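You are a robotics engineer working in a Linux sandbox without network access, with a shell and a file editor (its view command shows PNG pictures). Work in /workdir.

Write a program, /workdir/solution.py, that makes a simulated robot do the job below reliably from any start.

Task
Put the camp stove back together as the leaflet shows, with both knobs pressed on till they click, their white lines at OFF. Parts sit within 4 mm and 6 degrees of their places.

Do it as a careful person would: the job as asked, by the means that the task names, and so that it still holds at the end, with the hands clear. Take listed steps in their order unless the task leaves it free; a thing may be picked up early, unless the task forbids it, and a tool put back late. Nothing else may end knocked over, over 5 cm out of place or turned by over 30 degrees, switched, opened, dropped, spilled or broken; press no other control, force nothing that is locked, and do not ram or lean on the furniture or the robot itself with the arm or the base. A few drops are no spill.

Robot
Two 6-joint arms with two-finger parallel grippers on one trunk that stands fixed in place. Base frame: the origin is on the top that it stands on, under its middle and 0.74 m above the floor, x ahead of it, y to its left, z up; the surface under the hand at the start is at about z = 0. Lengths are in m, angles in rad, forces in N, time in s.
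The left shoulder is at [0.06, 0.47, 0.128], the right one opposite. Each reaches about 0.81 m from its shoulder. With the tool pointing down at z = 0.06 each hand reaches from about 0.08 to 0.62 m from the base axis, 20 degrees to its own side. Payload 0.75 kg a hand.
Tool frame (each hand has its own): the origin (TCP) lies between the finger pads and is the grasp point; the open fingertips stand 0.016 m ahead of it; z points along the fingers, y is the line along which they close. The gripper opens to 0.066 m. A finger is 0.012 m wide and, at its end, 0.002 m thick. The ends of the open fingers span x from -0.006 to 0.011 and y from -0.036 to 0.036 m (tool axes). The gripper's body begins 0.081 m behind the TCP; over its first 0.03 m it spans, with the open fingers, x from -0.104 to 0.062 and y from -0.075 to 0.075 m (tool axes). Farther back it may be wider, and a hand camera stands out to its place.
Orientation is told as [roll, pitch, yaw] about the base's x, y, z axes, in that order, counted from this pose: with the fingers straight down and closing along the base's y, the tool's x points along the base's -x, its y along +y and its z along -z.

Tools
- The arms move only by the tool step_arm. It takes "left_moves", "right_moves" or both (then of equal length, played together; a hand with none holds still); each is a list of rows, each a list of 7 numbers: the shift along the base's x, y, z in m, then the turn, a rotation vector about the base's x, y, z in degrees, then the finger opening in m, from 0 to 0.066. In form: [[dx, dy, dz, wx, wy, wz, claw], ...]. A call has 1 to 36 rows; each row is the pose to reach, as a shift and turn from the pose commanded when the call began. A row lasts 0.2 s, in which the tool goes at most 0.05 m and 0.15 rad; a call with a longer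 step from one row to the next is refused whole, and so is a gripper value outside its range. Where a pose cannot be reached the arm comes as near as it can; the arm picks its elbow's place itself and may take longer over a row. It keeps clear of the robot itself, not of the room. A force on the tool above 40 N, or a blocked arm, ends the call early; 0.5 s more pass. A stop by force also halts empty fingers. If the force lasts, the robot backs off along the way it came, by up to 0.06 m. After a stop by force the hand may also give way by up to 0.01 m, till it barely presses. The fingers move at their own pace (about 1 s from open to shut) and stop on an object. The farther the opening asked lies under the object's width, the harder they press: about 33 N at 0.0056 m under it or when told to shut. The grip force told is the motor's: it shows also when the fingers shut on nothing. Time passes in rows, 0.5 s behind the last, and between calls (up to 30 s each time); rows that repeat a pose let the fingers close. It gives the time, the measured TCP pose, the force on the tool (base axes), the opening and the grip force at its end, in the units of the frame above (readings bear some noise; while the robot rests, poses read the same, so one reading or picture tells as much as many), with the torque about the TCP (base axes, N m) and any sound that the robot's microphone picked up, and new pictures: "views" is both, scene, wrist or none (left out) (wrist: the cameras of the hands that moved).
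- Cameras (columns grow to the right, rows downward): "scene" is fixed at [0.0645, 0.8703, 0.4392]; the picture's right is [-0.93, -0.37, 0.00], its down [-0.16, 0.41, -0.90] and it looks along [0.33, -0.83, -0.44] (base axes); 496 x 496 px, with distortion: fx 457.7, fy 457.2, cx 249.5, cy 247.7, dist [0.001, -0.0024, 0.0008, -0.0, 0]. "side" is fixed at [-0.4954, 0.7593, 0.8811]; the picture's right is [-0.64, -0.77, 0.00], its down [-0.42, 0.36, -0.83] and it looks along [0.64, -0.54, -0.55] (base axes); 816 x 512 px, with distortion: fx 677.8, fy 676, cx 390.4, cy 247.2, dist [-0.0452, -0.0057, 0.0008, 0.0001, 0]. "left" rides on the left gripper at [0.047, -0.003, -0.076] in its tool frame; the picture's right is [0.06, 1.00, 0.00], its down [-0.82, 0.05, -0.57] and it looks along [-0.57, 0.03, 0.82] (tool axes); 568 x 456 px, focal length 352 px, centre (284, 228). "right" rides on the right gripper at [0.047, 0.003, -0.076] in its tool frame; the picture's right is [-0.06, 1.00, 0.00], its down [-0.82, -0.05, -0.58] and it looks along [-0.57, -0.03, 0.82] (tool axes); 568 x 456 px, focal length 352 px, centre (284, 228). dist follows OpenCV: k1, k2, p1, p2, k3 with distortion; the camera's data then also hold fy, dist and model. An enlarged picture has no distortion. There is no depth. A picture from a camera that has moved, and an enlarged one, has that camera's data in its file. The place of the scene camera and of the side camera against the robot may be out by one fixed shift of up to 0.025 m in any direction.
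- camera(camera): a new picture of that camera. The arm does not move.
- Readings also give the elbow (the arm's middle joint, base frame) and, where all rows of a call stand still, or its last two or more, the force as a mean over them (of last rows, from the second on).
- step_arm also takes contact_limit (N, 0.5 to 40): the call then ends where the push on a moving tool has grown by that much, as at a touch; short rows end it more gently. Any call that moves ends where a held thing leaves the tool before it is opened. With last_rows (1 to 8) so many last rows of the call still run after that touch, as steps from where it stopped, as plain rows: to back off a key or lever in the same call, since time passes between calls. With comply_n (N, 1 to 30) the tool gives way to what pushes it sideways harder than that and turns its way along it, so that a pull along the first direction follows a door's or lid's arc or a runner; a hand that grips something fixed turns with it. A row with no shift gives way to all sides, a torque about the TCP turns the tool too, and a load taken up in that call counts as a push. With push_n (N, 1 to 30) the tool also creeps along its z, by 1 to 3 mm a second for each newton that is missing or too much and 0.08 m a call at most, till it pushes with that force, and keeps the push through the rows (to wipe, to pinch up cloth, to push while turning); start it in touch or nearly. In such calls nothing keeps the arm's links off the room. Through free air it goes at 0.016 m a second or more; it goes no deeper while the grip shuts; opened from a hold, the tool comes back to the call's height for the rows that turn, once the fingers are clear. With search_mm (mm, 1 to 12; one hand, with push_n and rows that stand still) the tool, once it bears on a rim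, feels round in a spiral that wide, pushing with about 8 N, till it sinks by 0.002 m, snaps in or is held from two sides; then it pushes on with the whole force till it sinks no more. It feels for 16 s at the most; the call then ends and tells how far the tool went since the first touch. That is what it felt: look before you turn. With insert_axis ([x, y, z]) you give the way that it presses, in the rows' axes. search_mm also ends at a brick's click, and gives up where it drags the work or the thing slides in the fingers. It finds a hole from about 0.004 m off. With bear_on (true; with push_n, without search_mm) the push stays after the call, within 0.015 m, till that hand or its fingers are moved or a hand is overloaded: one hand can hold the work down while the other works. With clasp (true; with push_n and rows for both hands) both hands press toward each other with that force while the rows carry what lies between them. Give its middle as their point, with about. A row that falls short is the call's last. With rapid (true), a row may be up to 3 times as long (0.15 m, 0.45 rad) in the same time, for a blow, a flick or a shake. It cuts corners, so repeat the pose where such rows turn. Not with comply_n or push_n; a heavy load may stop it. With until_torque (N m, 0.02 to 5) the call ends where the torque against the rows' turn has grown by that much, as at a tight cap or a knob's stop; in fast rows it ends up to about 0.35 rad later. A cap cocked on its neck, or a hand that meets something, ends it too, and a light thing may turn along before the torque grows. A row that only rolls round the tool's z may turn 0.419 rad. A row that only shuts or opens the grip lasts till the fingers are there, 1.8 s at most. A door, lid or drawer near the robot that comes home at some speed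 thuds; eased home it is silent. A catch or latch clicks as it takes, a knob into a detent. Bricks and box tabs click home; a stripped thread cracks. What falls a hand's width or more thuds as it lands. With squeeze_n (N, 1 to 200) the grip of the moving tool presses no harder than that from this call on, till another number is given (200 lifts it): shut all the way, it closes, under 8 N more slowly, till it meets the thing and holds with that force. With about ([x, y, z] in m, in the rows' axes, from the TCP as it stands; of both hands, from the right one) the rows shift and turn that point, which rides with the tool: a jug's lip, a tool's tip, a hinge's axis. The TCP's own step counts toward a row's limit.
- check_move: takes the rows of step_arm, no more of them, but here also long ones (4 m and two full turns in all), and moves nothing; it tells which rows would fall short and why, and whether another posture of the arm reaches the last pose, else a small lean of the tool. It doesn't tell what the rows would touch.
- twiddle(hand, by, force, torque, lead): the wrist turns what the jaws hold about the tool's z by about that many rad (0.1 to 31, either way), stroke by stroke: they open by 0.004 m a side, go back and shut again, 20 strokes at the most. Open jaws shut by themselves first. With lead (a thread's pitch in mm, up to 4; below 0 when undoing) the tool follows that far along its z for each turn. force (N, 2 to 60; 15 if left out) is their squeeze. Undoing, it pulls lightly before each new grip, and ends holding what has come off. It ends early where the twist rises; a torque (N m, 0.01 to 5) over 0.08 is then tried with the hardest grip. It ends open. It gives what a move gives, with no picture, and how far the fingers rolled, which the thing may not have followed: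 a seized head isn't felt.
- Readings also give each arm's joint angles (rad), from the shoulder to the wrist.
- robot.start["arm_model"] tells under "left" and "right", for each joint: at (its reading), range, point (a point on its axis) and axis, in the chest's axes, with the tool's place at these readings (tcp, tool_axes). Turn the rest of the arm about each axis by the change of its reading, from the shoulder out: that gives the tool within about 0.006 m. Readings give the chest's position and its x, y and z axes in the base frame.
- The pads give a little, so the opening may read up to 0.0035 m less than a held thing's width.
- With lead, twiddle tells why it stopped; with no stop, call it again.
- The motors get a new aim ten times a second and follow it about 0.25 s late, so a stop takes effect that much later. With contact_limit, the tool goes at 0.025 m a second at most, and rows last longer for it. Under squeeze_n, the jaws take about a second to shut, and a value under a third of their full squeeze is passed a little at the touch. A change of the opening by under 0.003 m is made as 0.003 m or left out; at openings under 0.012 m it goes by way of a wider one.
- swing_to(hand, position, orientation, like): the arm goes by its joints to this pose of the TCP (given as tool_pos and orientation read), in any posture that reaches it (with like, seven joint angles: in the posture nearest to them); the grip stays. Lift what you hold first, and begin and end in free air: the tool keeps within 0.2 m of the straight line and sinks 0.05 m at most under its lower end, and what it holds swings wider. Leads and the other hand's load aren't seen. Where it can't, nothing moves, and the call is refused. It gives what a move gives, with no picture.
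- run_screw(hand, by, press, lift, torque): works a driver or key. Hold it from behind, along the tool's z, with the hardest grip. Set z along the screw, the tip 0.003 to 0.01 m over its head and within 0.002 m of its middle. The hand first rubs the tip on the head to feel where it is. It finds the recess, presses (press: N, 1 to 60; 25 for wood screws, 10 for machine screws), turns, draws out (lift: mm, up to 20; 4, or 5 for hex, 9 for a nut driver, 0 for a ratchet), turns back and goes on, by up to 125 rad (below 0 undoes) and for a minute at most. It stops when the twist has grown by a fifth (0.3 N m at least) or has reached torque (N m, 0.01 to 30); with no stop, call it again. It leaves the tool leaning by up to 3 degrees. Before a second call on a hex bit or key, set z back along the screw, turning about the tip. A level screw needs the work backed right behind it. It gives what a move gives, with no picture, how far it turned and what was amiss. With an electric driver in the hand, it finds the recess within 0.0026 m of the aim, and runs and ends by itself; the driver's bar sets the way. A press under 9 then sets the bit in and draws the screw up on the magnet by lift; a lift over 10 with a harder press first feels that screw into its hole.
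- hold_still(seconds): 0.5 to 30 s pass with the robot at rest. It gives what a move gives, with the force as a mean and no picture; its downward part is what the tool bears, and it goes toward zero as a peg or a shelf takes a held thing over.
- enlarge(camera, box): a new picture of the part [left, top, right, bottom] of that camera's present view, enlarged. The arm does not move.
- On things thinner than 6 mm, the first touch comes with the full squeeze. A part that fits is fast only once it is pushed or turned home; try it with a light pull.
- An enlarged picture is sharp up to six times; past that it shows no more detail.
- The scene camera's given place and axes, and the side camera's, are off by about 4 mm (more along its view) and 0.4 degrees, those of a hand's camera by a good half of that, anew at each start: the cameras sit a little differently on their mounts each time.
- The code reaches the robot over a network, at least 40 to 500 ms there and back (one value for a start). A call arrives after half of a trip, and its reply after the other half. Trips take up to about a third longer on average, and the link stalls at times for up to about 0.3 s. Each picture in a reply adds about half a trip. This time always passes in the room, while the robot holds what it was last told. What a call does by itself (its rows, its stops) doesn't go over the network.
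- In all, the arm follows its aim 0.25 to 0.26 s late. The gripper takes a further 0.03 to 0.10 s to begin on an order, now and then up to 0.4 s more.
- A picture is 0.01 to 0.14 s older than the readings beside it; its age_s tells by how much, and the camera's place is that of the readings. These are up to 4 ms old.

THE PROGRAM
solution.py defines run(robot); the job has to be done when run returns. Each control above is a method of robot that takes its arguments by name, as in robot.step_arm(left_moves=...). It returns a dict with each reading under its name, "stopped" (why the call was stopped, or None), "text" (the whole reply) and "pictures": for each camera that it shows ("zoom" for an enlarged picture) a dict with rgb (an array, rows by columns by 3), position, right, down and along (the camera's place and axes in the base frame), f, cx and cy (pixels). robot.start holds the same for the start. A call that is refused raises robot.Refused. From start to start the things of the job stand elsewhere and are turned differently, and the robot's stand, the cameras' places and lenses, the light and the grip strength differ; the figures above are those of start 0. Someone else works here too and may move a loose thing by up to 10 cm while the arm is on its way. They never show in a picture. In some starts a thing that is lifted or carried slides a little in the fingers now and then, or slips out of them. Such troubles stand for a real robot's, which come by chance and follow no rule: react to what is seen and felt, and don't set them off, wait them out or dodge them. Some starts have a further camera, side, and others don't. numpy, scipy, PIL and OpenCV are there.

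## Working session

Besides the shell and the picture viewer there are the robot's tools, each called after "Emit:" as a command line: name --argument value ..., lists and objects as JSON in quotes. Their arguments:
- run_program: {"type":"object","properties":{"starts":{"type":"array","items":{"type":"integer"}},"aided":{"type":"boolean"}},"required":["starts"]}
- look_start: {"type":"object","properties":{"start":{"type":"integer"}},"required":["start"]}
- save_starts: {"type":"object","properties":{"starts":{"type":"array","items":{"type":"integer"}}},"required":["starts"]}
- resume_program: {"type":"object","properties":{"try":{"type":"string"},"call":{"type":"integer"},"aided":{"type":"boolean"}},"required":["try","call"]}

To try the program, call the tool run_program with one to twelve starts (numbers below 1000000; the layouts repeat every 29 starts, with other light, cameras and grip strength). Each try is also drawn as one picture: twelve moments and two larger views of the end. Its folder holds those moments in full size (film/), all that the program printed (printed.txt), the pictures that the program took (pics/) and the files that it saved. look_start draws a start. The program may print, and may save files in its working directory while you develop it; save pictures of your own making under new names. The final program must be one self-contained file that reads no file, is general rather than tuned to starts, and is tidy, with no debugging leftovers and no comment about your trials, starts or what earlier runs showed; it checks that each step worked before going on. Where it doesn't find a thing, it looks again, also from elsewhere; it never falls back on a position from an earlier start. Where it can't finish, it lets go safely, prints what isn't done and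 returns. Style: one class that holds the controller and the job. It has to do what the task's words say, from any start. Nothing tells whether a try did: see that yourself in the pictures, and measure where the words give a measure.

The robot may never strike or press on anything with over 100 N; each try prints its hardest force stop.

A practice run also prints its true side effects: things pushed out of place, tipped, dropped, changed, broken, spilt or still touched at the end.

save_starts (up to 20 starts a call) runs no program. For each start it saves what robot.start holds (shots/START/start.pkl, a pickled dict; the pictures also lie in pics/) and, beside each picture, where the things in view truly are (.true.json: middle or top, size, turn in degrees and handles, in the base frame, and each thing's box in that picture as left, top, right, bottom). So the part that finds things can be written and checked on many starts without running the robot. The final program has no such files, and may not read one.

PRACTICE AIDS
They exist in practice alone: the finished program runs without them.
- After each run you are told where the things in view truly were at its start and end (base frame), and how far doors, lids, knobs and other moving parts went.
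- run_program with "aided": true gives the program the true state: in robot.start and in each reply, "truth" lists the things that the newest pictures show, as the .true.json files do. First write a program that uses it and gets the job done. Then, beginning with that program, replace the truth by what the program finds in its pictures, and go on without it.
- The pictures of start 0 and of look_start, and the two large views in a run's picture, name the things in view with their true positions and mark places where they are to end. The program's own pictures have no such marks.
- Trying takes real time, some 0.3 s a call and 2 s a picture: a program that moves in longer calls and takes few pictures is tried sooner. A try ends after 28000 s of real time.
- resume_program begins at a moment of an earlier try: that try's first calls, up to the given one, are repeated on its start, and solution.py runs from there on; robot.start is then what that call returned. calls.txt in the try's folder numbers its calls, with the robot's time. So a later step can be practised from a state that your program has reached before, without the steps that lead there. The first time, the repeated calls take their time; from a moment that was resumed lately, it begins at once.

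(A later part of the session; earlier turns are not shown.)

```bash
cd /workdir && cat src/p2.py
```

```text
# ---------------------------------------------------------------- the stove, its parts and the hand (sizes in mm)

PLATE_HEIGHT, BOARD_HEIGHT = 60 * MM, 8 * MM
BURNER, SPINDLE, SLOT, LEG = (25, 98), (-98, 98), (16.7, 193.7), 66
SIDES = (1, -1)
CORNERS = [(i, j) for i in SIDES for j in SIDES]

SOCKETS = [lathe([(5.2, 0), (5.2, 4), (6.8, 5.7), (8.4, 5.7), (8.4, 0)],
                 (BURNER[0] + i * LEG, s * BURNER[1] + j * LEG), 'dark', False) for s in SIDES for i, j in CORNERS]
JETS = [lathe([(0, 22), (4.8, 22), (6, 19), (6, 10)], (BURNER[0], s * BURNER[1]), 'brass', False) for s in SIDES]
SPINDLES = [lathe([(0, 12), (3.2, 12), (4, 10.5), (4, 0)], (SPINDLE[0], s * SPINDLE[1]), 'brass', False) for s in SIDES]
BOSSES = [lathe([(6, 10), (14.5, 10), (16, 6), (16, 0)], (BURNER[0], s * BURNER[1]), 'any', False) for s in SIDES]
STOVE = SOCKETS + JETS + SPINDLES + BOSSES

DRIP_RING = [lathe([(17, 0), (17, 1.9), (55.4, 4.6), (58.3, 18), (60, 18), (56.6, 3), (17, 0)], cue='any')]
BASE = [lathe([(6.7, 0), (6.7, 10.7), (8, 13.2), (18.7, 13.2), (18.7, 18), (19.7, 19), (24, 19), (24, 0), (6.7, 0)],
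              cue='any')]
FLAME_RING = [lathe([(13.7, 0), (13.7, 16), (14.7, 17), (26.4, 17), (27, 16.2), (27, 6.2), (17, 6), (17, 0), (13.7, 0)],
                    cue='brass')]
DISC = [lathe([(0, 15), (26.5, 15), (28.5, 12.9), (28.5, 6.4), (12, 6), (12, 0), (0, 0)], cue='dark')]
SUPPORT = ([lathe([(0, 58), (3.75, 58), (3.75, 3), (2, 0), (0, 0)], (i * LEG, j * LEG), 'dark', False) for i, j in CORNERS]
           + [block((-LEG, LEG), (y - 2.9, y + 2.9), z, 'dark', False)
              for y, z in ((-LEG, (45.5, 58)), (LEG, (45.5, 58)), (0, (55.4, 68)))]
           + [block((x - 2.9, x + 2.9), (-LEG, LEG), z, 'dark', False)
              for x, z in ((-LEG, (45.5, 58)), (LEG, (45.5, 58)), (0, (55.4, 68)))])
KNOB = [lathe([(0, 12.7), (17.8, 12.7), (17.8, 0), (0, 0)], cue='red'),
        hull([(i * x, j * y, z) for i, j in CORNERS for x, y, z in ((17.4, 5.3, 12), (17.4, 5.3, 22.5), (15.5, 3.5, 25))], 'red'),
        block((2, 16), (-1.5, 1.5), (24.8, 25.2), 'any')]
SHIELD = [hull([(i * (73 + 12 * np.cos(a)), j * 1.5, 47.5 + k * (35.5 + 12 * np.sin(a)))
                for i, j in CORNERS for k in SIDES for a in np.linspace(0, np.pi / 2, 5)], 'green', False)]

BLADE = [(8, 0, 16), (-1.7, 0, 16), (8, 2.5, 16), (-1.7, 2.5, 16),
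         (21.6, 6.7, -50), (-25.7, 6.7, -50), (24.6, 20.7, -50), (-25.7, 20.7, -50)]


def fingers(opening):
    """The two blades and their two roots in the tool's frame."""
    half = opening / MM / 2
    return ([hull([(x, s * (half + y), z) for x, y, z in BLADE], 'dark', False) for s in SIDES]
            + [block((-25.7, 26), (s * (half + 4.5), s * (half + 60)), (-68, -45)) for s in SIDES])


def hand(opening):
    """The fingers, the gripper's body and its camera."""
    return fingers(opening) + [block((-104, 62), (-75, 75), (-150, -81)), block((35, 62), (-22, 22), (-90, -66))]


# What stands round the work, in the stove's frame: its body, its posts, the leaflet and the table's bounds.
FIXTURES = [block((-130, 130), (-210, 210), (-60, 0)), block((160, 290), (-215, 215), (-60, 210)),
            block((380, 900), (-900, 900), (-100, 600))]
FIXTURES += [block((-900, 900), (s * 610, s * 900), (-100, 600)) for s in SIDES]
POSTS = [block((SLOT[0] + i * 74, SLOT[0] + i * 88.4), (j * SLOT[1] - 5.4, j * SLOT[1] + 5.4), (0, 35)) for i, j in CORNERS]


def cloud(shape):
    return np.vstack([np.vstack([s.corners, sharp_edges(s, 8 * MM)[:, :3]]) if s.profile is None else s.corners for s in shape])


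def distance(shape, points):
    """About how far the nearest of the points lies outside a shape of convex solids (below 0: inside)."""
    return min((s.planes[:, :3] @ points.T + s.planes[:, 3:]).max(0).min() for s in shape) if len(points) else np.inf


# ---------------------------------------------------------------- kinematics

JOINTS = [0, 1, 3, 4, 5, 6]


def chain(arm, q):
    """The tool's pose at the joint angles q, with each joint's axis and a point on it."""
    rot, pos, axes, points = np.eye(3), np.zeros(3), [], []
    for axis, point, angle in zip(arm.axes, arm.points, q - arm.zero):
        axes.append(rot @ axis)
        points.append(rot @ point + pos)
        rot = rot @ turn(axis * angle)
        pos = points[-1] - rot @ point
    return pose(rot, pos) @ arm.home, np.array(axes), np.array(points)


def joints_for(arm, T, q):
    """The joint angles next to q at which the tool reads as T; None if there are none."""
    for _ in range(30):
        now, axes, points = chain(arm, q)
        error = np.r_[T[:3, 3] - now[:3, 3], cv2.Rodrigues(T[:3, :3] @ now[:3, :3].T)[0].ravel()]
        if abs(error).max() < 2e-5:
            return q
        J = np.c_[np.cross(axes, now[:3, 3] - points), axes].T
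        move = np.linalg.solve(J.T @ J + 1e-5 * np.eye(6), J.T @ error)
        q = q + move * min(1, 0.6 / abs(move).max())
    return None


# What is estimated for each arm: 6 joint offsets, sag of shoulder and elbow, tilt and height of the stand,
# turn and shift of the hand, and the stove's x, y and heading.
STATE_DOUBT = np.r_[np.array([1.2, 1.2, 1.2, 3, 3, 3]) * DEG, 0.02, 0.02, 0.1 * DEG, 0.1 * DEG, 4 * MM,
                    [0.3 * DEG] * 3, [0.7 * MM] * 3, 0.1, 0.1, 5 * DEG]
STATE_DRIFT = np.r_[[0.01 * DEG] * 6, [0] * 5, [0.02 * DEG] * 3, [0.05 * MM] * 3, 0.05 * MM, 0.05 * MM, 0.01 * DEG]
HAND, PLACE = slice(11, 17), slice(17, 20)


def joint_errors(arm, q, x):
    T, _, points = chain(arm, q)
    return x[:6] + np.r_[0, x[6:8] * (norm(T[:2, 3] - points[1:3, :2], axis=1) - 0.35), 0, 0, 0]


def stand(x):
    return pose(turn((x[8], x[9], 0)), (0, 0, x[10]))


def true_tool(arm, q, state=None):
    """Where the tool really is when the joints read q."""
    x = arm.state if state is None else state
    return nudge(stand(x) @ chain(arm, q + joint_errors(arm, q, x))[0], x[HAND])


def stretch(arm, T):
    """How far the wrist is from the shoulder with the tool at T."""
    return norm(T[:3, 3] - arm.hand_length * T[:3, 2] - arm.points[1])


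def aim(arm, T, q=None):
    """The joint readings that really put the tool at T, elbow up; None if the arm can't get there."""
    if stretch(arm, T) > arm.length - 2 * MM:
        return None
    if q is None:
        wrist = T[:2, 3] - arm.hand_length * T[:2, 2] - arm.points[0, :2]
        swing = np.angle((wrist @ (1, 1j)) / ((arm.points[4, :2] - arm.points[0, :2]) @ (1, 1j)))
        q = np.array([arm.zero[0] + swing * arm.axes[0, 2], 0, 1.4, 0, 1.6, 0])
        q[5] = heading(inv(chain(arm, q)[0]) @ T) * np.sign(arm.axes[5] @ arm.home[:3, 2])
    q = joints_for(arm, inv(stand(arm.state)) @ T @ inv(nudge(np.eye(4), arm.state[HAND])), q)
    if q is None:
        return None
    q = q - joint_errors(arm, q, arm.state)
    return q if ((q > arm.limits[0] + 0.06) & (q < arm.limits[1] - 0.06)).all() else None


def stove_pose(state):
    x, y, angle = state[PLACE]
    return shift(x, y, PLATE_HEIGHT) @ spin(z=angle)


def dark_spots(pic):
    """Pixels of the small dark things in a picture."""
    grey = pic.smooth.max(2)
    around = cv2.morphologyEx(grey, cv2.MORPH_CLOSE, np.ones((35, 35)))
    _, _, boxes, _ = cv2.connectedComponentsWithStats(((grey < 0.6 * around) & (pic.hidden == 0)).astype(np.uint8))
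    return np.array([(x + w / 2, y + h / 2) for x, y, w, h, area in boxes[1:]
                     if 40 < area < 2000 and 0.5 < w / h < 2 and area > 0.35 * w * h]).reshape(-1, 2)


def stove_guesses(pic, cam):
    """Camera-frame poses of the stove at which its sockets fall on dark spots of the picture, the best first."""
    pixels = dark_spots(pic)
    sockets = np.array([s.at + (0, 0, 4 * MM) for s in SOCKETS])
    spots, marks = on_level(pic, cam, pixels, PLATE_HEIGHT)[:, :2] @ (1, 1j), sockets[:, :2] @ (1, 1j)
    matches = {}
    for a, b in zip(*np.triu_indices(len(spots), 1)):
        for i, j in zip(*np.nonzero(1 - np.eye(len(marks)))):
            scale = (spots[b] - spots[a]) / (marks[j] - marks[i])
            if abs(scale - 1) < 0.25:
                miss = abs((spots[a] + scale * (marks - marks[i]))[:, None] - spots)
                pairs = tuple((k, miss[k].argmin()) for k in np.flatnonzero(miss.min(1) < 12 * MM))
                if len(pairs) > 2:
                    origin = spots[a] - scale * marks[i]
                    matches[pairs] = shift(origin.real, origin.imag, PLATE_HEIGHT) @ spin(z=np.angle(scale))
    guesses = []
    for pairs in sorted(matches, key=len, reverse=True)[:8]:
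        k, m = np.array(pairs).T
        start = inv(cam) @ matches[pairs]
        errors = lambda x: np.r_[(project(pic, apply(nudge(start, x), sockets[k])) - pixels[m]).ravel(),
                                 x[:3] / (4 * DEG), x[3:] / (20 * MM)]
        guesses.append(nudge(start, least_squares(errors, np.zeros(6), loss='soft_l1', x_scale=0.01).x))
    return guesses
```

```bash
cd /workdir && cat src/p3.py
```

```text
# ---------------------------------------------------------------- searching pictures for the parts

GRID, CELLS, RIM = 2 * MM, 340, 56


def circle(radius, height, weight, count=24):
    """Probes (x, y, z, weight) round a circle; a weight of None asks for an edge that runs along it."""
    return [(radius * np.cos(a), radius * np.sin(a), height, (weight or np.exp(-2j * a)) / count)
            for a in np.linspace(0, 2 * np.pi, count, endpoint=False)]


def even(points, weight):
    return [(*p, weight / len(points)) for p in points]


def trait(name, rgb):
    """How much each pixel of a view from above has a colour; for 'edge', its edge as a vector of twice the angle."""
    r, g, b = np.moveaxis(rgb, 2, 0) + 8
    if name == 'edge':
        dx, dy = (cv2.Sobel(np.log(rgb + 8), cv2.CV_32F, *axis) / 8 for axis in ((1, 0), (0, 1)))
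        dx, dy = (dx ** 2 - dy ** 2).mean(2), 2 * (dx * dy).mean(2)
        size = np.hypot(dx, dy) + 0.025 ** 2
        return cv2.GaussianBlur(dx / size, (0, 0), 0.6) + 1j * cv2.GaussianBlur(dy / size, (0, 0), 0.6)
    if name == 'dark':
        return np.clip(2.2 - 2.6 * g / cv2.morphologyEx(g, cv2.MORPH_CLOSE, np.ones((41, 41))), 0, 1)
    if name == 'red':
        return np.clip(r / np.maximum(g, b) - 1.7, 0, 1)
    if name == 'yellow':
        return np.clip(2 * (np.minimum(r, g) / b - 1.35), 0, 1)
    return np.clip(2 * (g / r - 1.45), 0, 1)


def view_from_above(views, name, corner, height):
    """A trait of the pictures, laid out on a level grid; each place is taken from the nearest pictures of it."""
    size = CELLS + 2 * RIM
    cells = np.array([[GRID, 0, corner[0]], [0, GRID, corner[1]], [0, 0, height], [0, 0, 1]])
    v, u = np.mgrid[:size, :size].astype(np.float32)
    total, weights = 0, 1e-9
    for pic, cam in views:
        H = np.array([[pic.f, 0, pic.centre[0]], [0, pic.f, pic.centre[1]], [0, 0, 1]]) @ inv(cam)[:3] @ cells
        image, seen = (cv2.warpPerspective(source, H, (size, size), flags=cv2.WARP_INVERSE_MAP | cv2.INTER_LINEAR)
                       for source in (pic.smooth, 1 - pic.hidden))
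        x, y, z = ((cam[:3, 3] - cells[:3, 2]) / GRID).astype(np.float32)
        weight = cv2.erode(seen, np.ones((3, 3))) * (H[2, 0] * u + H[2, 1] * v + H[2, 2] > 0.03)
        weight = weight * (z ** 2 / ((u - x) ** 2 + (v - y) ** 2 + z ** 2)) ** 6
        total, weights = total + weight * trait(name, image), weights + weight
    return total / weights


def part_guesses(views, part, middle, level, allowed):
    """Upright poses near middle at which a part on that level would look most like what the pictures show."""
    corner = middle - (CELLS / 2 + RIM) * GRID
    places = corner + GRID * (np.mgrid[:CELLS, :CELLS][::-1].transpose(1, 2, 0) + RIM)
    guesses = []
    for name, probes in part.traits.items():
        layers = {z: view_from_above(views, name, corner, level + z * MM) for z in {probe[2] for probe in probes}}
        scores = np.zeros((len(part.headings), CELLS, CELLS), np.float32)
        for score, angle in zip(scores, part.headings):
            for x, y, z, weight in probes:
                at = (x + 1j * y) * np.exp(1j * angle) * MM / GRID
                u, v = round(at.real) + RIM, round(at.imag) + RIM
                score += (weight * layers[z][v:v + CELLS, u:u + CELLS]).real
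        best = scores.max(0) * allowed(places)
        for _ in range(3):
            v, u = np.unravel_index(best.argmax(), best.shape)
            if best[v, u] > 0.15:
                guesses.append(shift(*places[v, u], level) @ spin(z=part.headings[scores[:, v, u].argmax()]))
            best[norm(places - places[v, u], axis=2) < 0.03] = 0
    return guesses


def colours(views, T, points):
    """The colours that the pictures show at points (mm) of a thing at T."""
    found = [np.zeros((0, 3))]
    for pic, cam in views:
        Q = apply(inv(cam) @ T, np.array(points)[:, :3].real * MM)
        u, v = project(pic, Q[unhidden(pic, Q)]).round().astype(int).T
        found.append(pic.smooth[v, u] + 8)
    return np.vstack(found)


def white_line(views, T):
    """The angle about a knob's own axis at which its white line shows."""
    def whiteness(angle):
        r, g, b = colours(views, T @ spin(z=angle), [(x, 0, 25) for x in (5, 8, 11, 14)]).T
        return (np.minimum(g, b) * (r > 0.95 * g)).sum() / max(len(r), 3)
    return max(np.arange(0, 360, 6) * DEG, key=whiteness)


def grip(point, slant=0, about=0):
    """The tool's pose on a part that it holds from above at a point (mm), leaning by a given angle."""
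    return lambda lean: (shift(*np.multiply(point, MM)) @ spin(z=about * DEG) @ spin(x=slant * DEG) @ DOWN
                         @ spin(y=lean) @ shift(-3 * MM, 0, -13 * MM + 4 * MM * np.sin(-abs(lean))))


def kind(name, shape, place, seat, entry, width, opening, grips, turns, traits, headings=(0,), leans=False):
    """A kind of part.

    place is where it belongs on the left half of the stove, seat how high, and entry how far above that it first
    meets something (mm). width is what the fingers close on, opening what they come with, and turns the number of
    headings at which it looks the same. traits tells how it is recognised; with leans it may lie tilted."""
    points = cloud(shape)
    return Rec(name=name, shape=shape, place=place, seat=seat * MM, entry=entry * MM, width=width * MM,
               opening=opening * MM, grips=grips, turns=np.arange(turns) * 2 * np.pi / turns, traits=traits,
               headings=np.array(headings) * DEG, leans=leans, points=points, height=points[:, 2].max(),
               bulk=[block(*np.c_[points.min(0), points.max(0)] / MM)])


LENGTHS = (-60, -45, -30, -15, 15, 30, 45, 60)
PARTS = [
    kind('drip ring', DRIP_RING, BURNER, seat=0, entry=10, width=1.7, opening=20, turns=24,
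         grips=[grip((0, 57.6, 11), -12.5), grip((0, -57.6, 11), 12.5)],
         traits={'edge': circle(59.5, 18, None, 48) + circle(17, 2, None)}),
    kind('burner base', BASE, BURNER, seat=10, entry=12, width=48, opening=66, turns=24, leans=True,
         grips=[grip((0, 0, 11))],
         traits={'edge': circle(23.6, 19, None) + circle(18.5, 19, None) + circle(7, 13, None, 12)}),
    kind('flame ring', FLAME_RING, BURNER, seat=23, entry=6, width=54, opening=66, turns=24, leans=True,
         grips=[grip((0, 0, 11))],
         traits={'yellow': circle(20, 17, 1) + circle(36, 17, -1), 'edge': circle(26.6, 17, None) + circle(14, 17, None)}),
    kind('burner disc', DISC, BURNER, seat=34, entry=6, width=57, opening=66, turns=24, leans=True,
         grips=[grip((0, 0, 10))],
         traits={'dark': circle(22, 13, 0.6) + circle(8, 13, 0.4, 8) + circle(36, 13, -1)}),
    kind('pan support', SUPPORT, BURNER, seat=0, entry=6, width=5.8, opening=28, turns=4, headings=range(-45, 45, 5),
         grips=[grip((14, 0, 60))],
         traits={'dark': even([p for a in LENGTHS for b, z in ((-LEG, 54), (0, 63), (LEG, 54)) for p in ((a, b, z), (b, a, z))], 1)
                 + even([p for a in (-33, 33) for b in (-80, -52, -14, 14, 52, 80) for p in ((a, b, 54), (b, a, 54))], -1)}),
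    kind('knob', KNOB, SPINDLE, seat=0, entry=12, width=10.6, opening=28, turns=1, leans=True,
         grips=[grip((0, 0, 17)), grip((0, 0, 17), about=180)],
         traits={'red': circle(13, 13, 0.7, 12) + circle(5, 13, 0.3, 6) + circle(30, 13, -1)}),
    kind('wind shield', SHIELD, SLOT, seat=0, entry=35, width=3, opening=28, turns=2, headings=range(0, 180, 6),
         grips=[grip((0, 0, 77))],
         traits={'green': even([(x, 0, z) for x in (-76, -50, -25, 0, 25, 50, 76) for z in (40, 84)], 1)
                 + even([(x, 0, 106) for x in (-70, -35, 0, 35, 70)] + [(x, 0, z) for x in (-95, 95) for z in (40, 84)], -1)}),
]


def merit(fit):
    """From 0 to 1, how well a fitted shape explains the pictures."""
    return min(fit.count / (fit.total + 25), fit.support + 0.1)


def fit_part(views, part, T):
    """Fits a part that stands at about T, upright or leaning on something."""
    doubt = spread(10, 6) if part.leans else spread((1.5, 1.5, 4), 6)
    starts = [T]
    if part.leans:
        top = T @ shift(z=part.height)
        level = shift(*top[:3, 3]) @ spin(z=heading(T))
        starts += [level @ spin(*angle * np.array([np.cos(a), np.sin(a)])) @ shift(z=-part.height)
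                   for angle, a in [(0, 0)] + [(20 * DEG, k * np.pi / 3) for k in range(6)]]
    if part.shape is KNOB:
        starts = [T @ spin(z=white_line(views, T)) for T in starts]
    fits = [fit_shape(views, part.shape, T, doubt, (9, 5, 3), step=2.5 * MM) for T in starts]
    best = max(fits, key=lambda fit: merit(fit) - 0.1 * tilt(fit.T) * part.leans)
    return fit_shape(views, part.shape, best.T, doubt, (3, 2))
```

```bash
cd /workdir && cat src/p4.py
```

```text
# ---------------------------------------------------------------- the controller and the job

PLAY = np.array([3.5, 17, 9.5, 5.5, 5.7, 5.5]) / 1000  # how far each joint trails its command while it moves, rad
OPEN = 0.066


class Setback(Exception):
    """A step didn't come off."""


class StoveAssembly:
    """Controls the two arms and does the job."""

    def __init__(self, robot):
        self.robot, self.reply = robot, robot.start
        self.arms = [self.new_arm('left', 1), self.new_arm('right', -1)]

    # ------------------------------------------------------------ the arms' state

    def new_arm(self, name, side):
        model = self.reply['arm_model'][name]
        chest = pose(np.transpose(self.reply['chest axes']), self.reply['chest position'])
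        points = apply(chest, model['point'])[JOINTS]
        home = chest @ pose(Rotation.from_matrix(np.transpose(model['tool_axes'])).as_matrix(), model['tcp'])
        arm = Rec(name=name, side=side, zero=np.array(model['at'])[JOINTS], limits=np.array(model['range'])[JOINTS].T,
                  points=points, axes=unit(np.array(model['axis'])[JOINTS] @ chest[:3, :3].T), home=home,
                  length=norm(points[2] - points[1]) + norm(points[4] - points[2]), hand_length=norm(home[:3, 3] - points[4]),
                  state=np.zeros(len(STATE_DOUBT)), doubt=np.diag(STATE_DOUBT ** 2), play=PLAY.copy(), lag=np.zeros(6),
                  opening=OPEN, held=None, placed={}, loose={}, pictures=[], knows_stove=False)
        self.read(arm)
        shot = self.reply['pictures'][name]
        axes = Rotation.from_matrix(np.c_[shot['right'], shot['down'], shot['along']]).as_matrix()
        arm.mount = inv(chain(arm, arm.q)[0]) @ pose(axes, shot['position'])
        return arm

    def read(self, arm):
        """Takes over the newest readings of an arm."""
        reading = lambda key: self.reply[f'{arm.name}_{key}']
        tool = pose(Rotation.from_euler('xyz', reading('orientation')).as_matrix(), reading('tool_pos')) @ DOWN
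        angles = np.array(reading('joint angles'))[JOINTS]
        q = joints_for(arm, tool, angles)
        arm.q = angles if q is None or abs(q - angles).max() > 0.02 else q
        arm.width = reading('gripper_width')

    def tool(self, arm):
        return true_tool(arm, arm.q)

    def seat(self, arm, part):
        """Where that arm's part belongs, in the stove's frame."""
        return shift(part.place[0] * MM, arm.side * part.place[1] * MM, part.seat)

    # ------------------------------------------------------------ moving

    def rows(self, arm, path):
        """The rows that lead the joints along a path in spite of their friction, and the lag at its end."""
        lag, last = np.clip(arm.lag, -arm.play, arm.play), arm.q
        start, rows = chain(arm, arm.q + arm.lag)[0], [np.zeros(6)]
        for q in path:
            moving = abs(q - last) > 3e-4
            way = np.sign(q - last) * arm.play
            lag = np.where(moving & (lag * way < 0.9 * way * way), 0.9 * way, lag)
            last = np.where(moving, q, last)
            T = chain(arm, q + lag)[0]
            before = pose(turn(rows[-1][3:]), rows[-1][:3])
            move = turn_vector(T[:3, :3] @ start[:3, :3].T @ before[:3, :3].T), T[:3, 3] - start[:3, 3] - before[:3, 3]
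            count = int(max(norm(move[0]) / 0.147, norm(move[1]) / 0.049)) + 1
            for share in np.arange(1, count + 1) / count:
                rows.append(np.r_[before[:3, 3] + share * move[1], turn_vector(turn(share * move[0]) @ before[:3, :3])])
        return [[*row[:3].tolist(), *(row[3:] / DEG).tolist(), float(arm.opening)] for row in rows[1:]], lag

    def drive(self, paths, look=False, touching=False, **options):
        """Leads arms along paths of joint readings, given as (arm, path); tells whether it ran to its end."""
        while max(len(path) for _, path in paths) > 28:
            if not self.drive([(arm, path[:24]) for arm, path in paths], touching=touching, **options):
                return False
            paths = [(arm, path[24:] or path[-1:]) for arm, path in paths]
        plans = [self.rows(arm, path) for arm, path in paths]
        count = max(len(rows) for rows, _ in plans) + look
        moves = {f'{arm.name}_moves': rows + rows[-1:] * (count - len(rows)) for (arm, _), (rows, _) in zip(paths, plans)}
        self.reply = self.robot.step_arm(**moves, views='wrist' if look else 'none', **options)
        whole = not self.reply['stopped'] and not any('out of reach' in key for key in self.reply)
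        for (arm, path), (_, lag) in zip(paths, plans):
            before = arm.q
            self.read(arm)
            arm.lag = path[-1] + lag - arm.q if whole else np.zeros(6)
            if whole and not touching:
                moved = (abs(lag) > 0.85 * arm.play) & (abs(arm.q - before) > 0.002)
                arm.lag = np.where(moved, np.sign(lag) * arm.play, np.clip(arm.lag, -arm.play, arm.play))
        return whole

    def straight(self, arm, goal, step=0.03, q=None):
        """The joint path on which the tool goes straight to goal."""
        q = arm.q if q is None else q
        start, path = true_tool(arm, q), []
        move = gap(start, goal)
        count = int(max(norm(move[:3]) / 0.11, norm(move[3:]) / step)) + 1
        for share in np.arange(1, count + 1) / count:
            q = aim(arm, nudge(start, share * move), q)
            if q is None:
                raise Setback('a pose is out of reach')
            path.append(q)
        return path

    def sweep(self, arm, q, end):
        """The path on which the joints go evenly from q to end, the tool sinking no lower than on a straight line."""
        poses = [true_tool(arm, q + share * (end - q)) for share in np.linspace(0, 1, 7)]
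        moves = np.array([gap(a, b) for a, b in zip(poses, poses[1:])])
        count = int(6 * max(norm(moves[:, :3], axis=1).max() / 0.135, norm(moves[:, 3:], axis=1).max() / 0.044)) + 1
        path = []
        for share in np.r_[np.arange(0.5, count), count] / count:
            angles = q + share * (end - q)
            T = true_tool(arm, angles)
            sag = (1 - share) * poses[0][2, 3] + share * poses[-1][2, 3] - T[2, 3]
            raised = aim(arm, shift(z=sag) @ T, angles) if sag > MM else None
            path.append(angles if raised is None else raised)
        return path

    def raised(self, arm, q, height):
        """The joints with the tool brought up to a height, and drawn in as far as that needs."""
        T = true_tool(arm, q)
        T[2, 3] = max(T[2, 3], height)
        inward = unit(arm.points[0, :2] - T[:2, 3])
        while stretch(arm, T) > arm.length - 8 * MM:
            T[:2, 3] += 2 * MM * inward
        higher = aim(arm, T, q)
        return q if higher is None else higher

    def route(self, arm, goal):
        """A joint path to goal, over whatever stands in the way."""
        end = aim(arm, goal)
        if end is None:
            raise Setback('a pose is out of reach')
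        room = self.room(arm)
        ends = [true_tool(arm, q) for q in (arm.q, end)]
        needed = min(20 * MM, *(room(T) - 2 * MM for T in ends))
        low, high = sorted(T[2, 3] for T in ends)
        routes = []
        for height in [low] + list(high + np.arange(0, 0.15, 0.025)):
            stops = [arm.q, self.raised(arm, arm.q, height), self.raised(arm, end, height), end]
            legs = [self.sweep(arm, a, b) for a, b in zip(stops, stops[1:]) if abs(a - b).max() > 0.002]
            path = [q for leg in legs for q in leg] or [end]
            routes.append((min(room(true_tool(arm, q)) for q in path), path))
            if routes[-1][0] >= needed:
                break
        return max(routes, key=lambda route: route[0])[1]

    def travel(self, arm, goal, look=False):
        if not self.drive([(arm, self.route(arm, goal))], look):
            raise Setback(self.reply['stopped'] or 'the arm fell short')

    def glide(self, arm, goal, step=0.03, look=False):
        if not self.drive([(arm, self.straight(arm, goal, step))], look):
            raise Setback(self.reply['stopped'] or 'the arm fell short')

    def settle(self, arm, goal, point, level=0.5 * MM, upright=2 * MM):
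        """Corrects the tool till a point that rides with it is where it would be with the tool at goal."""
        for _ in range(4):
            now = self.tool(arm)
            error = apply(goal, point) - apply(now, point)
            askew = norm(gap(now, goal)[:3]) > 0.5 * DEG
            if norm(error[:2]) < level and abs(error[2]) < upright and not askew:
                return
            if abs(error[2]) < upright:
                error[2] = min(error[2], -0.3 * MM)
            q = aim(arm, goal if askew else shift(*error) @ now, arm.q)
            if q is None:
                raise Setback('a pose is out of reach')
            if not askew:
                _, axes, points = chain(arm, arm.q)
                q = arm.q + np.r_[np.linalg.solve(np.cross(axes, apply(now, point) - points)[:3].T, error), 0, 0, 0]
                if abs(q - arm.q).max() > 0.05:
                    q = aim(arm, goal, arm.q)
            self.drive([(arm, [q])])

    def set_fingers(self, arm, opening):
        arm.opening = opening
        self.drive([(arm, [arm.q])], touching=True)

    # ------------------------------------------------------------ keeping clear

    def room(self, arm, opening=None, without=None, load=True):
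        """A function that tells how far the hand, with what it holds, is from other things at a tool pose."""
        stove = stove_pose(arm.state)
        things = [apply(item.T, item.part.points) for item in arm.loose.values() if item is not without]
        things += [apply(stove @ self.seat(other, part), part.points) for other in self.arms for part in other.placed.values()]
        things = np.vstack(things + [apply(stove, cloud(POSTS + JETS + SPINDLES))])
        solids = hand(arm.width if opening is None else opening)
        outline = cloud(solids)
        held = arm.held if load else None
        if held:
            outline = np.vstack([outline, apply(held.T, held.part.points)])

        def clearance(T):
            near = apply(inv(T), things[norm(things - T[:3, 3], axis=1) < 0.22])
            gaps = [distance(solids, near), distance(FIXTURES, apply(inv(stove) @ T, outline))]
            if held:
                gaps.append(distance(held.part.bulk, apply(inv(held.T), near)))
            return min(gaps)
        return clearance

    # ------------------------------------------------------------ seeing

    def picture(self, arm, hide_fingers=True):
        shot = self.reply['pictures'][arm.name]
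        hidden = np.ones(shot['rgb'].shape[:2], np.uint8)
        hidden[4:-4, 4:-4] = 0
        pic = Rec(smooth=cv2.GaussianBlur(shot['rgb'].astype(np.float32), (0, 0), 0.7), hidden=hidden, q=arm.q,
                  f=shot['f'], centre=np.array([shot['cx'], shot['cy']]) - 0.5)
        return covered(pic, [(fingers(arm.width), inv(arm.mount))], 5) if hide_fingers else pic

    def snap(self, arm):
        self.reply = {**self.reply, **self.robot.camera(camera=arm.name)}
        return self.picture(arm)

    def camera(self, arm, pic):
        return true_tool(arm, pic.q) @ arm.mount

    def views(self, arm, pictures):
        return [(pic, self.camera(arm, pic)) for pic in pictures]

    def locate_camera(self, arm):
        """Finds where the camera sits on the hand from the outline of the open fingers."""
        fit = fit_shape([(self.picture(arm, False), arm.mount)], fingers(arm.width)[:2], np.eye(4), spread(0.12, 5),
                        (30, 20, 12, 6, 3, 2), step=0.7 * MM)
        if fit.support > 0.5:
            arm.mount = inv(fit.T) @ arm.mount
        return fit.support > 0.5

    def stove_view(self, arm, pic):
        """The picture without what the parts on the stove and in the hand hide."""
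        stove = inv(self.camera(arm, pic)) @ stove_pose(arm.state)
        things = [(part.shape, stove @ self.seat(other, part)) for other in self.arms for part in other.placed.values()]
        if arm.held:
            things.append((arm.held.part.shape, inv(arm.mount) @ arm.held.T))
        return [(covered(pic, things), np.eye(4))]

    def learn(self, arm, pic, measure):
        """Updates the arm's calibration; measure(expected, doubt) fits the stove in the camera's frame."""
        seen = lambda x: inv(true_tool(arm, pic.q, x) @ arm.mount) @ stove_pose(x)
        T, P = seen(arm.state), arm.doubt + np.diag(STATE_DRIFT ** 2)
        J = np.array([gap(T, seen(arm.state + step)) for step in 1e-5 * np.eye(len(P))]).T / 1e-5
        S = J @ P @ J.T + J[:, HAND] @ spread(0.06, 0.2) @ J[:, HAND].T
        fit = measure(T, S)
        if fit:
            gain = P @ J.T @ inv(S)
            arm.state, arm.doubt = arm.state + gain @ gap(T, fit.T), P - gain @ (S - fit.doubt) @ gain.T
        return fit

    def sight_stove(self, arm, pic):
        """Refines the calibration on what the picture shows of the stove; tells whether it showed as expected."""
        def measure(T, doubt):
            fit = fit_shape(self.stove_view(arm, pic), STOVE, T, doubt, (10, 6, 3, 2, 2))
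            return fit if fit.support > 0.45 and fit.count > 20 else None
        return bool(self.learn(arm, pic, measure))

    def find_stove(self, arm, pic):
        """Looks for the stove anywhere in the picture and calibrates on it."""
        views, cam = [(pic, np.eye(4))], self.camera(arm, pic)
        fits = [fit_shape(views, STOVE, T, spread(2, 8), (10, 6, 3, 2)) for T in stove_guesses(pic, cam)]
        best = max(fits, key=lambda fit: fit.count * fit.support, default=None)
        if not best or best.support < 0.5 or best.count < 100:
            return False
        place = (cam @ best.T)[:2, 3]
        if not arm.knows_stove or norm(place - arm.state[PLACE][:2]) > 0.05:
            arm.doubt[PLACE], arm.doubt[:, PLACE] = 0, 0
            arm.doubt[PLACE, PLACE] = np.diag(STATE_DOUBT[PLACE] ** 2)
            arm.state[PLACE] = *place, 0
        self.learn(arm, pic, lambda T, doubt: fit_shape(views, STOVE, best.T, doubt, (3, 2), T))
        arm.knows_stove = True
        return True

    def search(self, arm, part, pictures, on_stove=False):
        """Looks for a part in the pictures, on the arm's half of the table or of the stove; None if it isn't seen."""
        stove = inv(stove_pose(arm.state))

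        def allowed(places):
            x, y = np.moveaxis(places @ stove[:2, :2].T + stove[:2, 3], -1, 0)
            over_stove = (abs(x) < 0.135) & (abs(y) < 0.215)
            reach = norm(places - arm.points[0, :2], axis=-1)
            return ((over_stove == on_stove) & (y * arm.side > -0.05) & (abs(y) < 0.6) & (x < 0.37)
                    & ((x < 0.135) | (abs(y) > 0.215)) & (reach > 0.1) & (reach < 0.66))

        views, fits = self.views(arm, pictures), []
        middle, level = np.array([0.33, arm.side * 0.34]), PLATE_HEIGHT + 3 * MM if on_stove else 6 * MM
        for group in [views] + [[view] for view in views if len(views) > 1]:
            for T in part_guesses(group, part, middle, level, allowed):
                fits.append(fit_part(self.nearest(group, part, T), part, T))
                if merit(fits[-1]) > 0.62:
                    break
            best = max(fits, key=merit, default=None)
            if best and merit(best) > 0.5:
                return Rec(part=part, T=best.T, pictures=[pic for pic, _ in self.nearest(views, part, best.T)])
        return None

    def nearest(self, views, part, T):
        """The two views that show most of a part at T."""
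        def shown(view):
            Q = apply(inv(view[1]) @ T, part.points)
            return unhidden(view[0], Q).mean() ** 2 / norm(Q.mean(0))
        return sorted(views, key=shown, reverse=True)[:2]

    def refit(self, arm, item, pic):
        """Measures a loose part anew in a picture; tells whether it lies where it was."""
        view = self.views(arm, [pic])
        fit = fit_part(view + self.views(arm, item.pictures[-2:]), item.part, item.T)
        alone = fit_shape(view, item.part.shape, fit.T, spread(0.3, 0.5), (3, 2))
        if merit(alone) < 0.4:
            return False
        item.T, item.pictures = alone.T, item.pictures + [pic]
        return True

    def measure_held(self, arm, pic):
        """Measures how the part sits in the fingers."""
        held, view = arm.held, [(pic, arm.mount)]
        doubt = spread(4, 4)
        starts = [held.T] + [shift(x=x * MM, z=z * MM) @ held.T for x, z in ((-5, 0), (5, 0), (0, 5))]
        fits = []
        for T in starts:
            fits.append(fit_shape(view, held.part.shape, T, doubt, (16, 10, 5, 3, 2), held.T, step=1.0 * MM))
            if merit(fits[-1]) > 0.6:
                break
        best = max(fits, key=merit)
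        if merit(best) > 0.35:
            held.T = best.T
        return merit(best) > 0.35

    # ------------------------------------------------------------ choosing a grasp

    def cheapest(self, arm, options, room):
        """The best of some options, each a key and the tool's poses for it, the one at the work first."""
        def strain(poses):
            T = poses[0]
            outward = unit(T[:2, 3] - arm.points[0, :2])
            spare = arm.length - max(stretch(arm, P) for P in poses)
            return (0.5 * np.arccos(np.clip(-unit(T[:2, 0]) @ outward, -1, 1)) ** 2 / np.pi + 2 * tilt(T @ DOWN) ** 2
                    + (3 * max(0, 1 - spare / 0.03) ** 2 if spare > 3 * MM else np.inf))

        best = np.inf, None
        for cost, key, poses in sorted(((strain(poses), key, poses) for key, poses in options), key=lambda o: o[0]):
            if cost >= best[0]:
                break
            cost += room(poses)
            if cost < best[0] and all(aim(arm, T) is not None for T in poses):
                best = cost, key
        return best

    def pick_poses(self, part, T, hold):
        """The tool's poses to take a part: on it, just clear of it, looking at it, and with it lifted."""
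        grasp = T @ hold
        depth = part.height - hold[2, 3] + 16 * MM
        lift = max(0.04 - apply(T, part.points)[:, 2].min(), 0.025)
        return grasp, grasp @ shift(z=-depth - 10 * MM), grasp @ shift(z=-depth - 0.045), shift(z=lift) @ grasp

    def place_poses(self, part, T, hold):
        """The tool's poses to put a part in: seated, just above its seat, hovering, and drawn back empty."""
        seated = T @ hold
        hover = max(part.entry + 0.02, 0.06 * (part.shape is SUPPORT))
        return seated, shift(z=part.entry + 4 * MM) @ seated, shift(z=hover) @ seated, seated @ shift(z=-0.04)

    def plan(self, arm, item):
        """Chooses how to hold a part, so that the hand has room and reach both where it lies and where it belongs."""
        part = item.part
        seat = stove_pose(arm.state) @ self.seat(arm, part)
        clearance = self.room(arm, part.opening, item)
        tips = np.vstack([s.corners for s in fingers(part.opening)])
        lowest = apply(item.T, part.points)[:, 2].min()
        floor = min(lowest + 3 * MM, PLATE_HEIGHT if lowest > 0.04 else BOARD_HEIGHT)
        squeeze = lambda gap, wanted: 4 * max(0, 1 - gap / wanted) ** 2 + 20 * (gap < 0)

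        def at_pick(poses):
            return (squeeze(min(clearance(T) for T in poses), 15 * MM)
                    + squeeze(apply(poses[0], tips)[:, 2].min() - floor, 5 * MM))

        def at_seat(poses):
            return squeeze(min(clearance(T) for T in poses) + 5 * MM, 12 * MM)

        best = np.inf, None
        for lean in np.array([0, 10, -10, 20, -20, 30, -30]) * DEG:
            for hold in (style(lean) for style in part.grips):
                cost = 3 * lean ** 2
                if cost < best[0]:
                    pick = self.cheapest(arm, [(a, self.pick_poses(part, item.T @ spin(z=a), hold)) for a in part.turns], at_pick)
                    place = self.cheapest(arm, [(a, self.place_poses(part, seat @ spin(z=a), hold)) for a in part.turns], at_seat)
                    if cost + pick[0] + place[0] < best[0]:
                        best = cost + pick[0] + place[0], Rec(hold=hold, pick=pick[1], place=place[1])
        if best[0] > 20:
            raise Setback('there is no room to take it')
        return best[1]

    # ------------------------------------------------------------ the steps

    def lookout(self, arm, bearing, reach, height, lean, twist=0):
        """A tool pose given about the arm's own foot; angles in degrees, the bearing counted outward."""
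        foot = shift(*arm.points[0, :2]) @ spin(z=arm.side * bearing * DEG)
        return foot @ shift(reach, 0, height) @ spin(z=arm.side * twist * DEG) @ DOWN @ spin(y=lean * DEG)

    def look_from(self, goals):
        """Brings arms, given as (arm, tool pose), to their lookouts and takes their pictures."""
        if not self.drive([(arm, self.route(arm, goal)) for arm, goal in goals], look=True):
            raise Setback(self.reply['stopped'] or 'the arm fell short')
        return [self.picture(arm) for arm, _ in goals]

    def calibrate(self):
        """Finds the stove, and learns from several views of it where each hand really is."""
        for arm in self.arms:
            self.locate_camera(arm)
            arm.state[PLACE] = 0.37, 0, 0
            self.find_stove(arm, self.picture(arm))
        for view in ((-55, 0.37, 0.24, 0, 30), (-48, 0.42, 0.22, 12, -25), (-58, 0.36, 0.2, -5, 0)):
            for arm, pic in zip(self.arms, self.look_from([(arm, self.lookout(arm, *view)) for arm in self.arms])):
                if not self.find_stove(arm, pic) and arm.knows_stove:
                    self.sight_stove(arm, pic)
        if not all(arm.knows_stove for arm in self.arms):
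            raise Setback('the stove was not found')

    def survey(self):
        """Looks over the table on both sides and notes where the parts lie."""
        for view in ((-72, 0.25, 0.26, 26), (-34, 0.26, 0.27, 22), (-2, 0.25, 0.27, 24), (-2, 0.42, 0.25, 12),
                     (-17, 0.44, 0.24, 6, 12)):
            for arm, pic in zip(self.arms, self.look_from([(arm, self.lookout(arm, *view)) for arm in self.arms])):
                self.sight_stove(arm, pic)
                arm.pictures.append(pic)
        for arm in self.arms:
            for part in PARTS:
                item = self.search(arm, part, arm.pictures)
                if item:
                    arm.loose[part.name] = item

    def locate(self, arm, part):
        """The part as last seen; if it is lost, the arm goes looking for it."""
        if part.name not in arm.loose:
            raise Setback('it was not found')
        return arm.loose[part.name]

    def pick(self, arm, part):
        """Takes a part and lifts it."""
        item = self.locate(arm, part)
        plan = self.plan(arm, item)
        poses = lambda: self.pick_poses(part, item.T @ spin(z=plan.pick), plan.hold)
        arm.opening = OPEN
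        self.travel(arm, poses()[2], look=True)
        if not self.refit(arm, item, self.picture(arm)):
            raise Setback('it is not where it was')
        plan = self.plan(arm, item)
        arm.opening = part.opening
        if norm(gap(self.tool(arm), poses()[2])[:3]) > 20 * DEG:
            self.travel(arm, poses()[2])
        self.glide(arm, poses()[1], look=True)
        if not self.refit(arm, item, self.picture(arm)):
            raise Setback('it is not where it was')
        grasp, above, _, lifted = poses()
        tips = (3 * MM, 0, 13 * MM)
        self.settle(arm, above, tips, 0.8 * MM, 4 * MM)
        self.glide(arm, grasp, 0.012)
        self.settle(arm, grasp, tips, 1.2 * MM, 0.7 * MM)
        self.set_fingers(arm, 0)
        if not part.width - 4.5 * MM < arm.width < part.width + 3 * MM:
            raise Setback('the fingers missed it')
        arm.held = Rec(part=part, T=inv(self.tool(arm)) @ item.T @ spin(z=plan.pick), turn=plan.place)
        del arm.loose[part.name]
        self.glide(arm, lifted, 0.015)

    def place(self, arm):
        """Carries the held part to the stove, puts it in and lets go."""
        held, part = arm.held, arm.held.part
        goal = lambda: stove_pose(arm.state) @ self.seat(arm, part) @ spin(z=held.turn)
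        poses = lambda: self.place_poses(part, goal(), inv(held.T))
        self.travel(arm, poses()[2], look=True)
        pic = self.picture(arm)
        self.measure_held(arm, pic)
        self.sight_stove(arm, pic)
        self.glide(arm, poses()[1], 0.015, look=True)
        pic = self.picture(arm)
        self.measure_held(arm, pic)
        self.sight_stove(arm, pic)
        self.settle(arm, poses()[1], held.T[:3, 3])
        if part.shape is KNOB:
            self.drive([(arm, self.straight(arm, shift(z=5 * MM) @ poses()[0], 0.005))], touching=True)
            self.drive([(arm, [arm.q] * 8)], touching=True, push_n=20)
        else:
            self.drive([(arm, self.straight(arm, shift(z=-1 * MM) @ poses()[0], 0.005))], touching=True)
        self.note('seated', gap(goal(), self.tool(arm) @ held.T))
        self.set_fingers(arm, min(OPEN, part.width + 14 * MM))
        arm.held = None
        arm.placed[part.name] = part
        self.glide(arm, self.tool(arm) @ shift(z=-0.04), 0.02)
        arm.opening = OPEN
        self.drive([(arm, self.sweep(arm, arm.q, self.raised(arm, arm.q, self.tool(arm)[2, 3] + 0.04)))], look=True)
        pic = self.picture(arm)
        self.sight_stove(arm, pic)
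        fit = fit_part(self.views(arm, [pic]), part, goal())
        self.note('placed', gap(goal(), fit.T), merit(fit))

    def note(self, *args):
        pass

    def park(self, arm):
        arm.opening = OPEN
        self.travel(arm, self.lookout(arm, -22, 0.33, 0.2, 0))

    def run(self):
        self.calibrate()
        self.survey()
        for part in PARTS:
            for arm in self.arms:
                try:
                    self.pick(arm, part)
                    self.place(arm)
                except Setback as trouble:
                    print(arm.name, part.name, trouble)
                    self.set_fingers(arm, OPEN)
                    arm.held = None
                    self.drive([(arm, self.sweep(arm, arm.q, self.raised(arm, arm.q, 0.2)))])
                self.park(arm)


def run(robot):
    StoveAssembly(robot).run()
```

```bash
cd /workdir && cat dev/dbg.py dev/off.py dev/build.sh /tmp/t8.py /tmp/t9.py
```

```text
# ======== development only ========
import pickle as _pk, time as _tm, traceback as _tb
np.set_printoptions(suppress=True, linewidth=200, precision=1)
def _g(x): return 'rot%s pos%s' % (np.round(x[:3] / DEG, 1), np.round(x[3:] / MM, 1))
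class _Logged:
    def __init__(s, robot):
        s._r, s.start, s.Refused, s.log = robot, robot.start, robot.Refused, []
        s._add('start', {}, robot.start)
    def _add(s, name, k, r):
        r = dict(r)
        if 'pictures' in r:
            r['pictures'] = {c: {**p, 'rgb': cv2.imencode('.png', p['rgb'], [cv2.IMWRITE_PNG_COMPRESSION, 1])[1]} for c, p in r['pictures'].items()}
        s.log.append((name, k, r))
    def __getattr__(s, name):
        def call(**k):
            try: r = getattr(s._r, name)(**k)
            except s.Refused as e:
                s.log.append((name, k, {'refused': str(e)})); print('REFUSED', name, e); raise
            s._add(name, k, r)
            odd = {a: b for a, b in r.items() if a not in s.start and 'allow a turn' not in a and 'mean' not in a}
            if odd or r.get('stopped'): print('   #%d' % (len(s.log) - 1), name, r.get('stopped'), odd)
            return r
        return call
def _trace(name, show):
    f = getattr(StoveAssembly, name)
    def g(self, *a, **k):
        r = f(self, *a, **k)
        text = show(self, r, *a, **k)
        if text: print('#%d t%.0f' % (len(self.robot.log) - 1, self.reply['time_s']), name, text)
        return r
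    setattr(StoveAssembly, name, g)
_fits = []
_fs = fit_shape
def fit_shape(*a, **k):
    f = _fs(*a, **k); _fits.append(f); del _fits[:-12]; return f
def _p(T): return '%s tilt %.0f head %.0f' % (np.round(T[:3, 3] / MM, 1), tilt(T) / DEG, heading(T) / DEG)
StoveAssembly.note = lambda s, t, x, *a: print('#%d' % (len(s.robot.log) - 1), t, _g(x), *[round(float(b), 2) for b in a])
_trace('find_stove', lambda s, r, arm, pic: '%s %s %s' % (arm.name, r, arm.state[PLACE] * 1000))
_trace('search', lambda s, r, arm, part, *a, **k: '%s %s %s' % (arm.name, part.name, r and _p(r.T)))
_trace('refit', lambda s, r, arm, item, pic: '%s %s m%.2f %s' % (item.part.name, r, merit(_fits[-1]), _p(item.T)))
_trace('plan', lambda s, r, arm, item: '%s %s lean %.0f pick %.0f place %.0f' % (arm.name, item.part.name, tilt(r.hold @ DOWN) / DEG, heading(item.T @ spin(z=r.pick) @ r.hold @ DOWN) / DEG, heading(spin(z=r.place) @ r.hold @ DOWN) / DEG))
_trace('measure_held', lambda s, r, arm, pic: '%s m%.2f w%.1f %s' % (r, merit(_fits[-1]), arm.width / MM, _g(gap(DOWN, arm.held.T))))
_trace('sight_stove', lambda s, r, arm, pic: '' if r else '%s no: sup %.2f n %.0f/%d' % (arm.name, _fits[-1].support, _fits[-1].count, _fits[-1].total))
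_trace('settle', lambda s, r, arm, goal, point, *a, **k: '%s' % ((apply(s.tool(arm), point) - apply(goal, point)) / MM))
def run(robot):
    robot = _Logged(robot)
    try: StoveAssembly(robot).run()
    except Exception: print(_tb.format_exc())
    finally: _pk.dump(robot.log, open('log.pkl', 'wb'))
import sys,pickle,time,glob,json,os
sys.path.insert(0,'/workdir/dev')
from mont import mont
from truth import truth
src=''.join(open(f).read() for f in sorted(glob.glob('/workdir/src/p*.py')))
exec(compile(src,'solution_all','exec'),globals())
open('/tmp/solution_all.py','w').write(src)
import linecache; linecache.cache['solution_all']=(len(src),None,src.splitlines(True),'solution_all')
np.set_printoptions(suppress=True,linewidth=220,precision=2)
def draw(pic,fit,im=None,gamma=.8):
    if im is None: im=(255*(np.clip(pic.smooth,0,255)/255)**gamma).astype(np.uint8)
    for p,w,e in fit.edges:
        if p.smooth is not pic.smooth: continue
        for (u,v),wt,er in zip(project(p,apply(w@fit.T,e.P)).round().astype(int),e.weight,e.error):
            if 0<=u<im.shape[1] and 0<=v<im.shape[0]: im[v,u]=(0,255,0) if wt>.3 and abs(er)<1 else (255,0,255)
    return im
KIND={'steel drip ring':'drip ring','grey burner base':'burner base','brass flame ring':'flame ring','black burner disc':'burner disc','black pan support':'pan support','red gas knob':'knob','green wind shield':'wind shield'}
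def survey_data(s):
    L=pickle.load(open(f'/workdir/runs/008_start{s}/log.pkl','rb'))
    S=StoveAssembly(Rec(start=L[0][1])); tr=truth(s%29); st=[t for t in tr if 'camp stove' in t['name']][0]
    out=[]
    for arm in S.arms:
        S.reply=L[0][1]; S.locate_camera(arm); pics=[]
        for tag,r in L:
            S.reply=r; S.read(arm); pics.append(S.picture(arm))
        ok=S.find_stove(arm,pics[1]); oks=[S.sight_stove(arm,pics[k]) for k in(0,2,5)]
        W=stove_pose(arm.state)@shift(-st['centre'][0]-.002,-st['centre'][1],-.06)
        parts={KIND[t['name']]:Rec(c=apply(W,t['centre']),t=t) for t in tr if t['name'] in KIND and (t['centre'][1]-st['centre'][1])*arm.side>0}
        out.append((S,arm,pics,parts,[ok]+oks))
    return out
STARTS=[2,4,5,6,7,9,13,15,18,22,25,28]
def load(run):
    L=pickle.load(open(f'/workdir/runs/{run}/log.pkl','rb'))
    return L
def dec(r):
    r=dict(r)
    if 'pictures' in r: r['pictures']={c:{**p,'rgb':cv2.imdecode(p['rgb'],1)} for c,p in r['pictures'].items()}
    return r
class Replay:
    class Refused(Exception): pass
    def __init__(s,L): s.L=L; s.i=0; s.start=dec(L[0][2])
    def __getattr__(s,name):
        def call(**k):
            s.i+=1
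            if s.i>=len(s.L) or s.L[s.i][0]!=name: raise StopIteration(s.i)
            if 'refused' in s.L[s.i][2]: raise s.Refused(s.L[s.i][2]['refused'])
            return dec(s.L[s.i][2])
        return call
def replay(run,hooks={},own=True):
    """hooks: method name -> f(S,i,orig,*args)"""
    if own:
        text=open(f'/workdir/runs/{run}/solution.py').read().split('# ======== development only')[0]; G={}; exec(compile(text,run,'exec'),G)
    else: G={}; exec(compile(src,'solution_all','exec'),G)
    G['print']=lambda *a,**k:None
    R=Replay(load(run)); C=G['StoveAssembly']
    for n,h in hooks.items():
        def mk(f,h): return lambda S,*a,**k: h(S,R.i,lambda:f(S,*a,**k),*a,**k)
        setattr(C,n,mk(getattr(C,n),h))
    S=C(R)
    try: S.run()
    except StopIteration as e: print('replay ended at',e)
    return S
#!/bin/bash
cd /workdir
if [ "$1" = final ]; then cat src/p?.py > solution.py; else cat src/p?.py dev/dbg.py $1 > solution.py; fi
python -m py_compile solution.py && wc -l solution.py
exec(open('/workdir/dev/off.py').read())
for s in STARTS:
    for S,arm,pics,parts,oks in survey_data(s):
        o=[]; t=time.time()
        for part in PARTS:
            it=S.search(arm,part,pics[2:])
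            if it: arm.loose[part.name]=it; d=(apply(it.T,[0,0,part.height/2])-parts[part.name].c)*1000; o.append('%.0f,%.0f,%.0f t%d/%d'%(*d,tilt(it.T)/DEG,parts[part.name].t['tilt']))
            else: o.append(None)
        print(s,arm.name[0],oks,' | '.join(map(str,o)),round(time.time()-t,1)); o=[]; t=time.time()
        for part in PARTS:
            if part.name not in arm.loose: continue
            it=arm.loose[part.name]
            try: r=S.plan(arm,it); o.append('%.0f %.0f %.0f'%(tilt(r.hold @ DOWN) / DEG, heading(it.T @ spin(z=r.pick) @ r.hold @ DOWN) / DEG, heading(spin(z=r.place) @ r.hold @ DOWN) / DEG))
            except Setback as e: o.append(str(e))
            del arm.loose[part.name]; arm.placed[part.name]=part
        for a in S.arms: a.placed={}
        print('        ',' | '.join(o),round(time.time()-t,1))
exec(open('/workdir/dev/off.py').read())
np.set_printoptions(precision=1)
def drive(S,i,f,paths,*a,**k):
    arm,path=paths[0]; q0=arm.q; l0=arm.lag.copy(); lag=S.rows(arm,path)[1]; r=f()
    if A<=i+1<=B: print(i+1,arm.name[0],len(path),'want',(path[-1]-q0)*1000,'dlag',(lag-l0)*1000,'err',(arm.q-path[-1])*1000,'mm',(true_tool(arm,arm.q)-true_tool(arm,path[-1]))[:3,3]*1000)
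    return r
A,B=int(sys.argv[2]),int(sys.argv[3])
replay(sys.argv[1],{'drive':drive})
```

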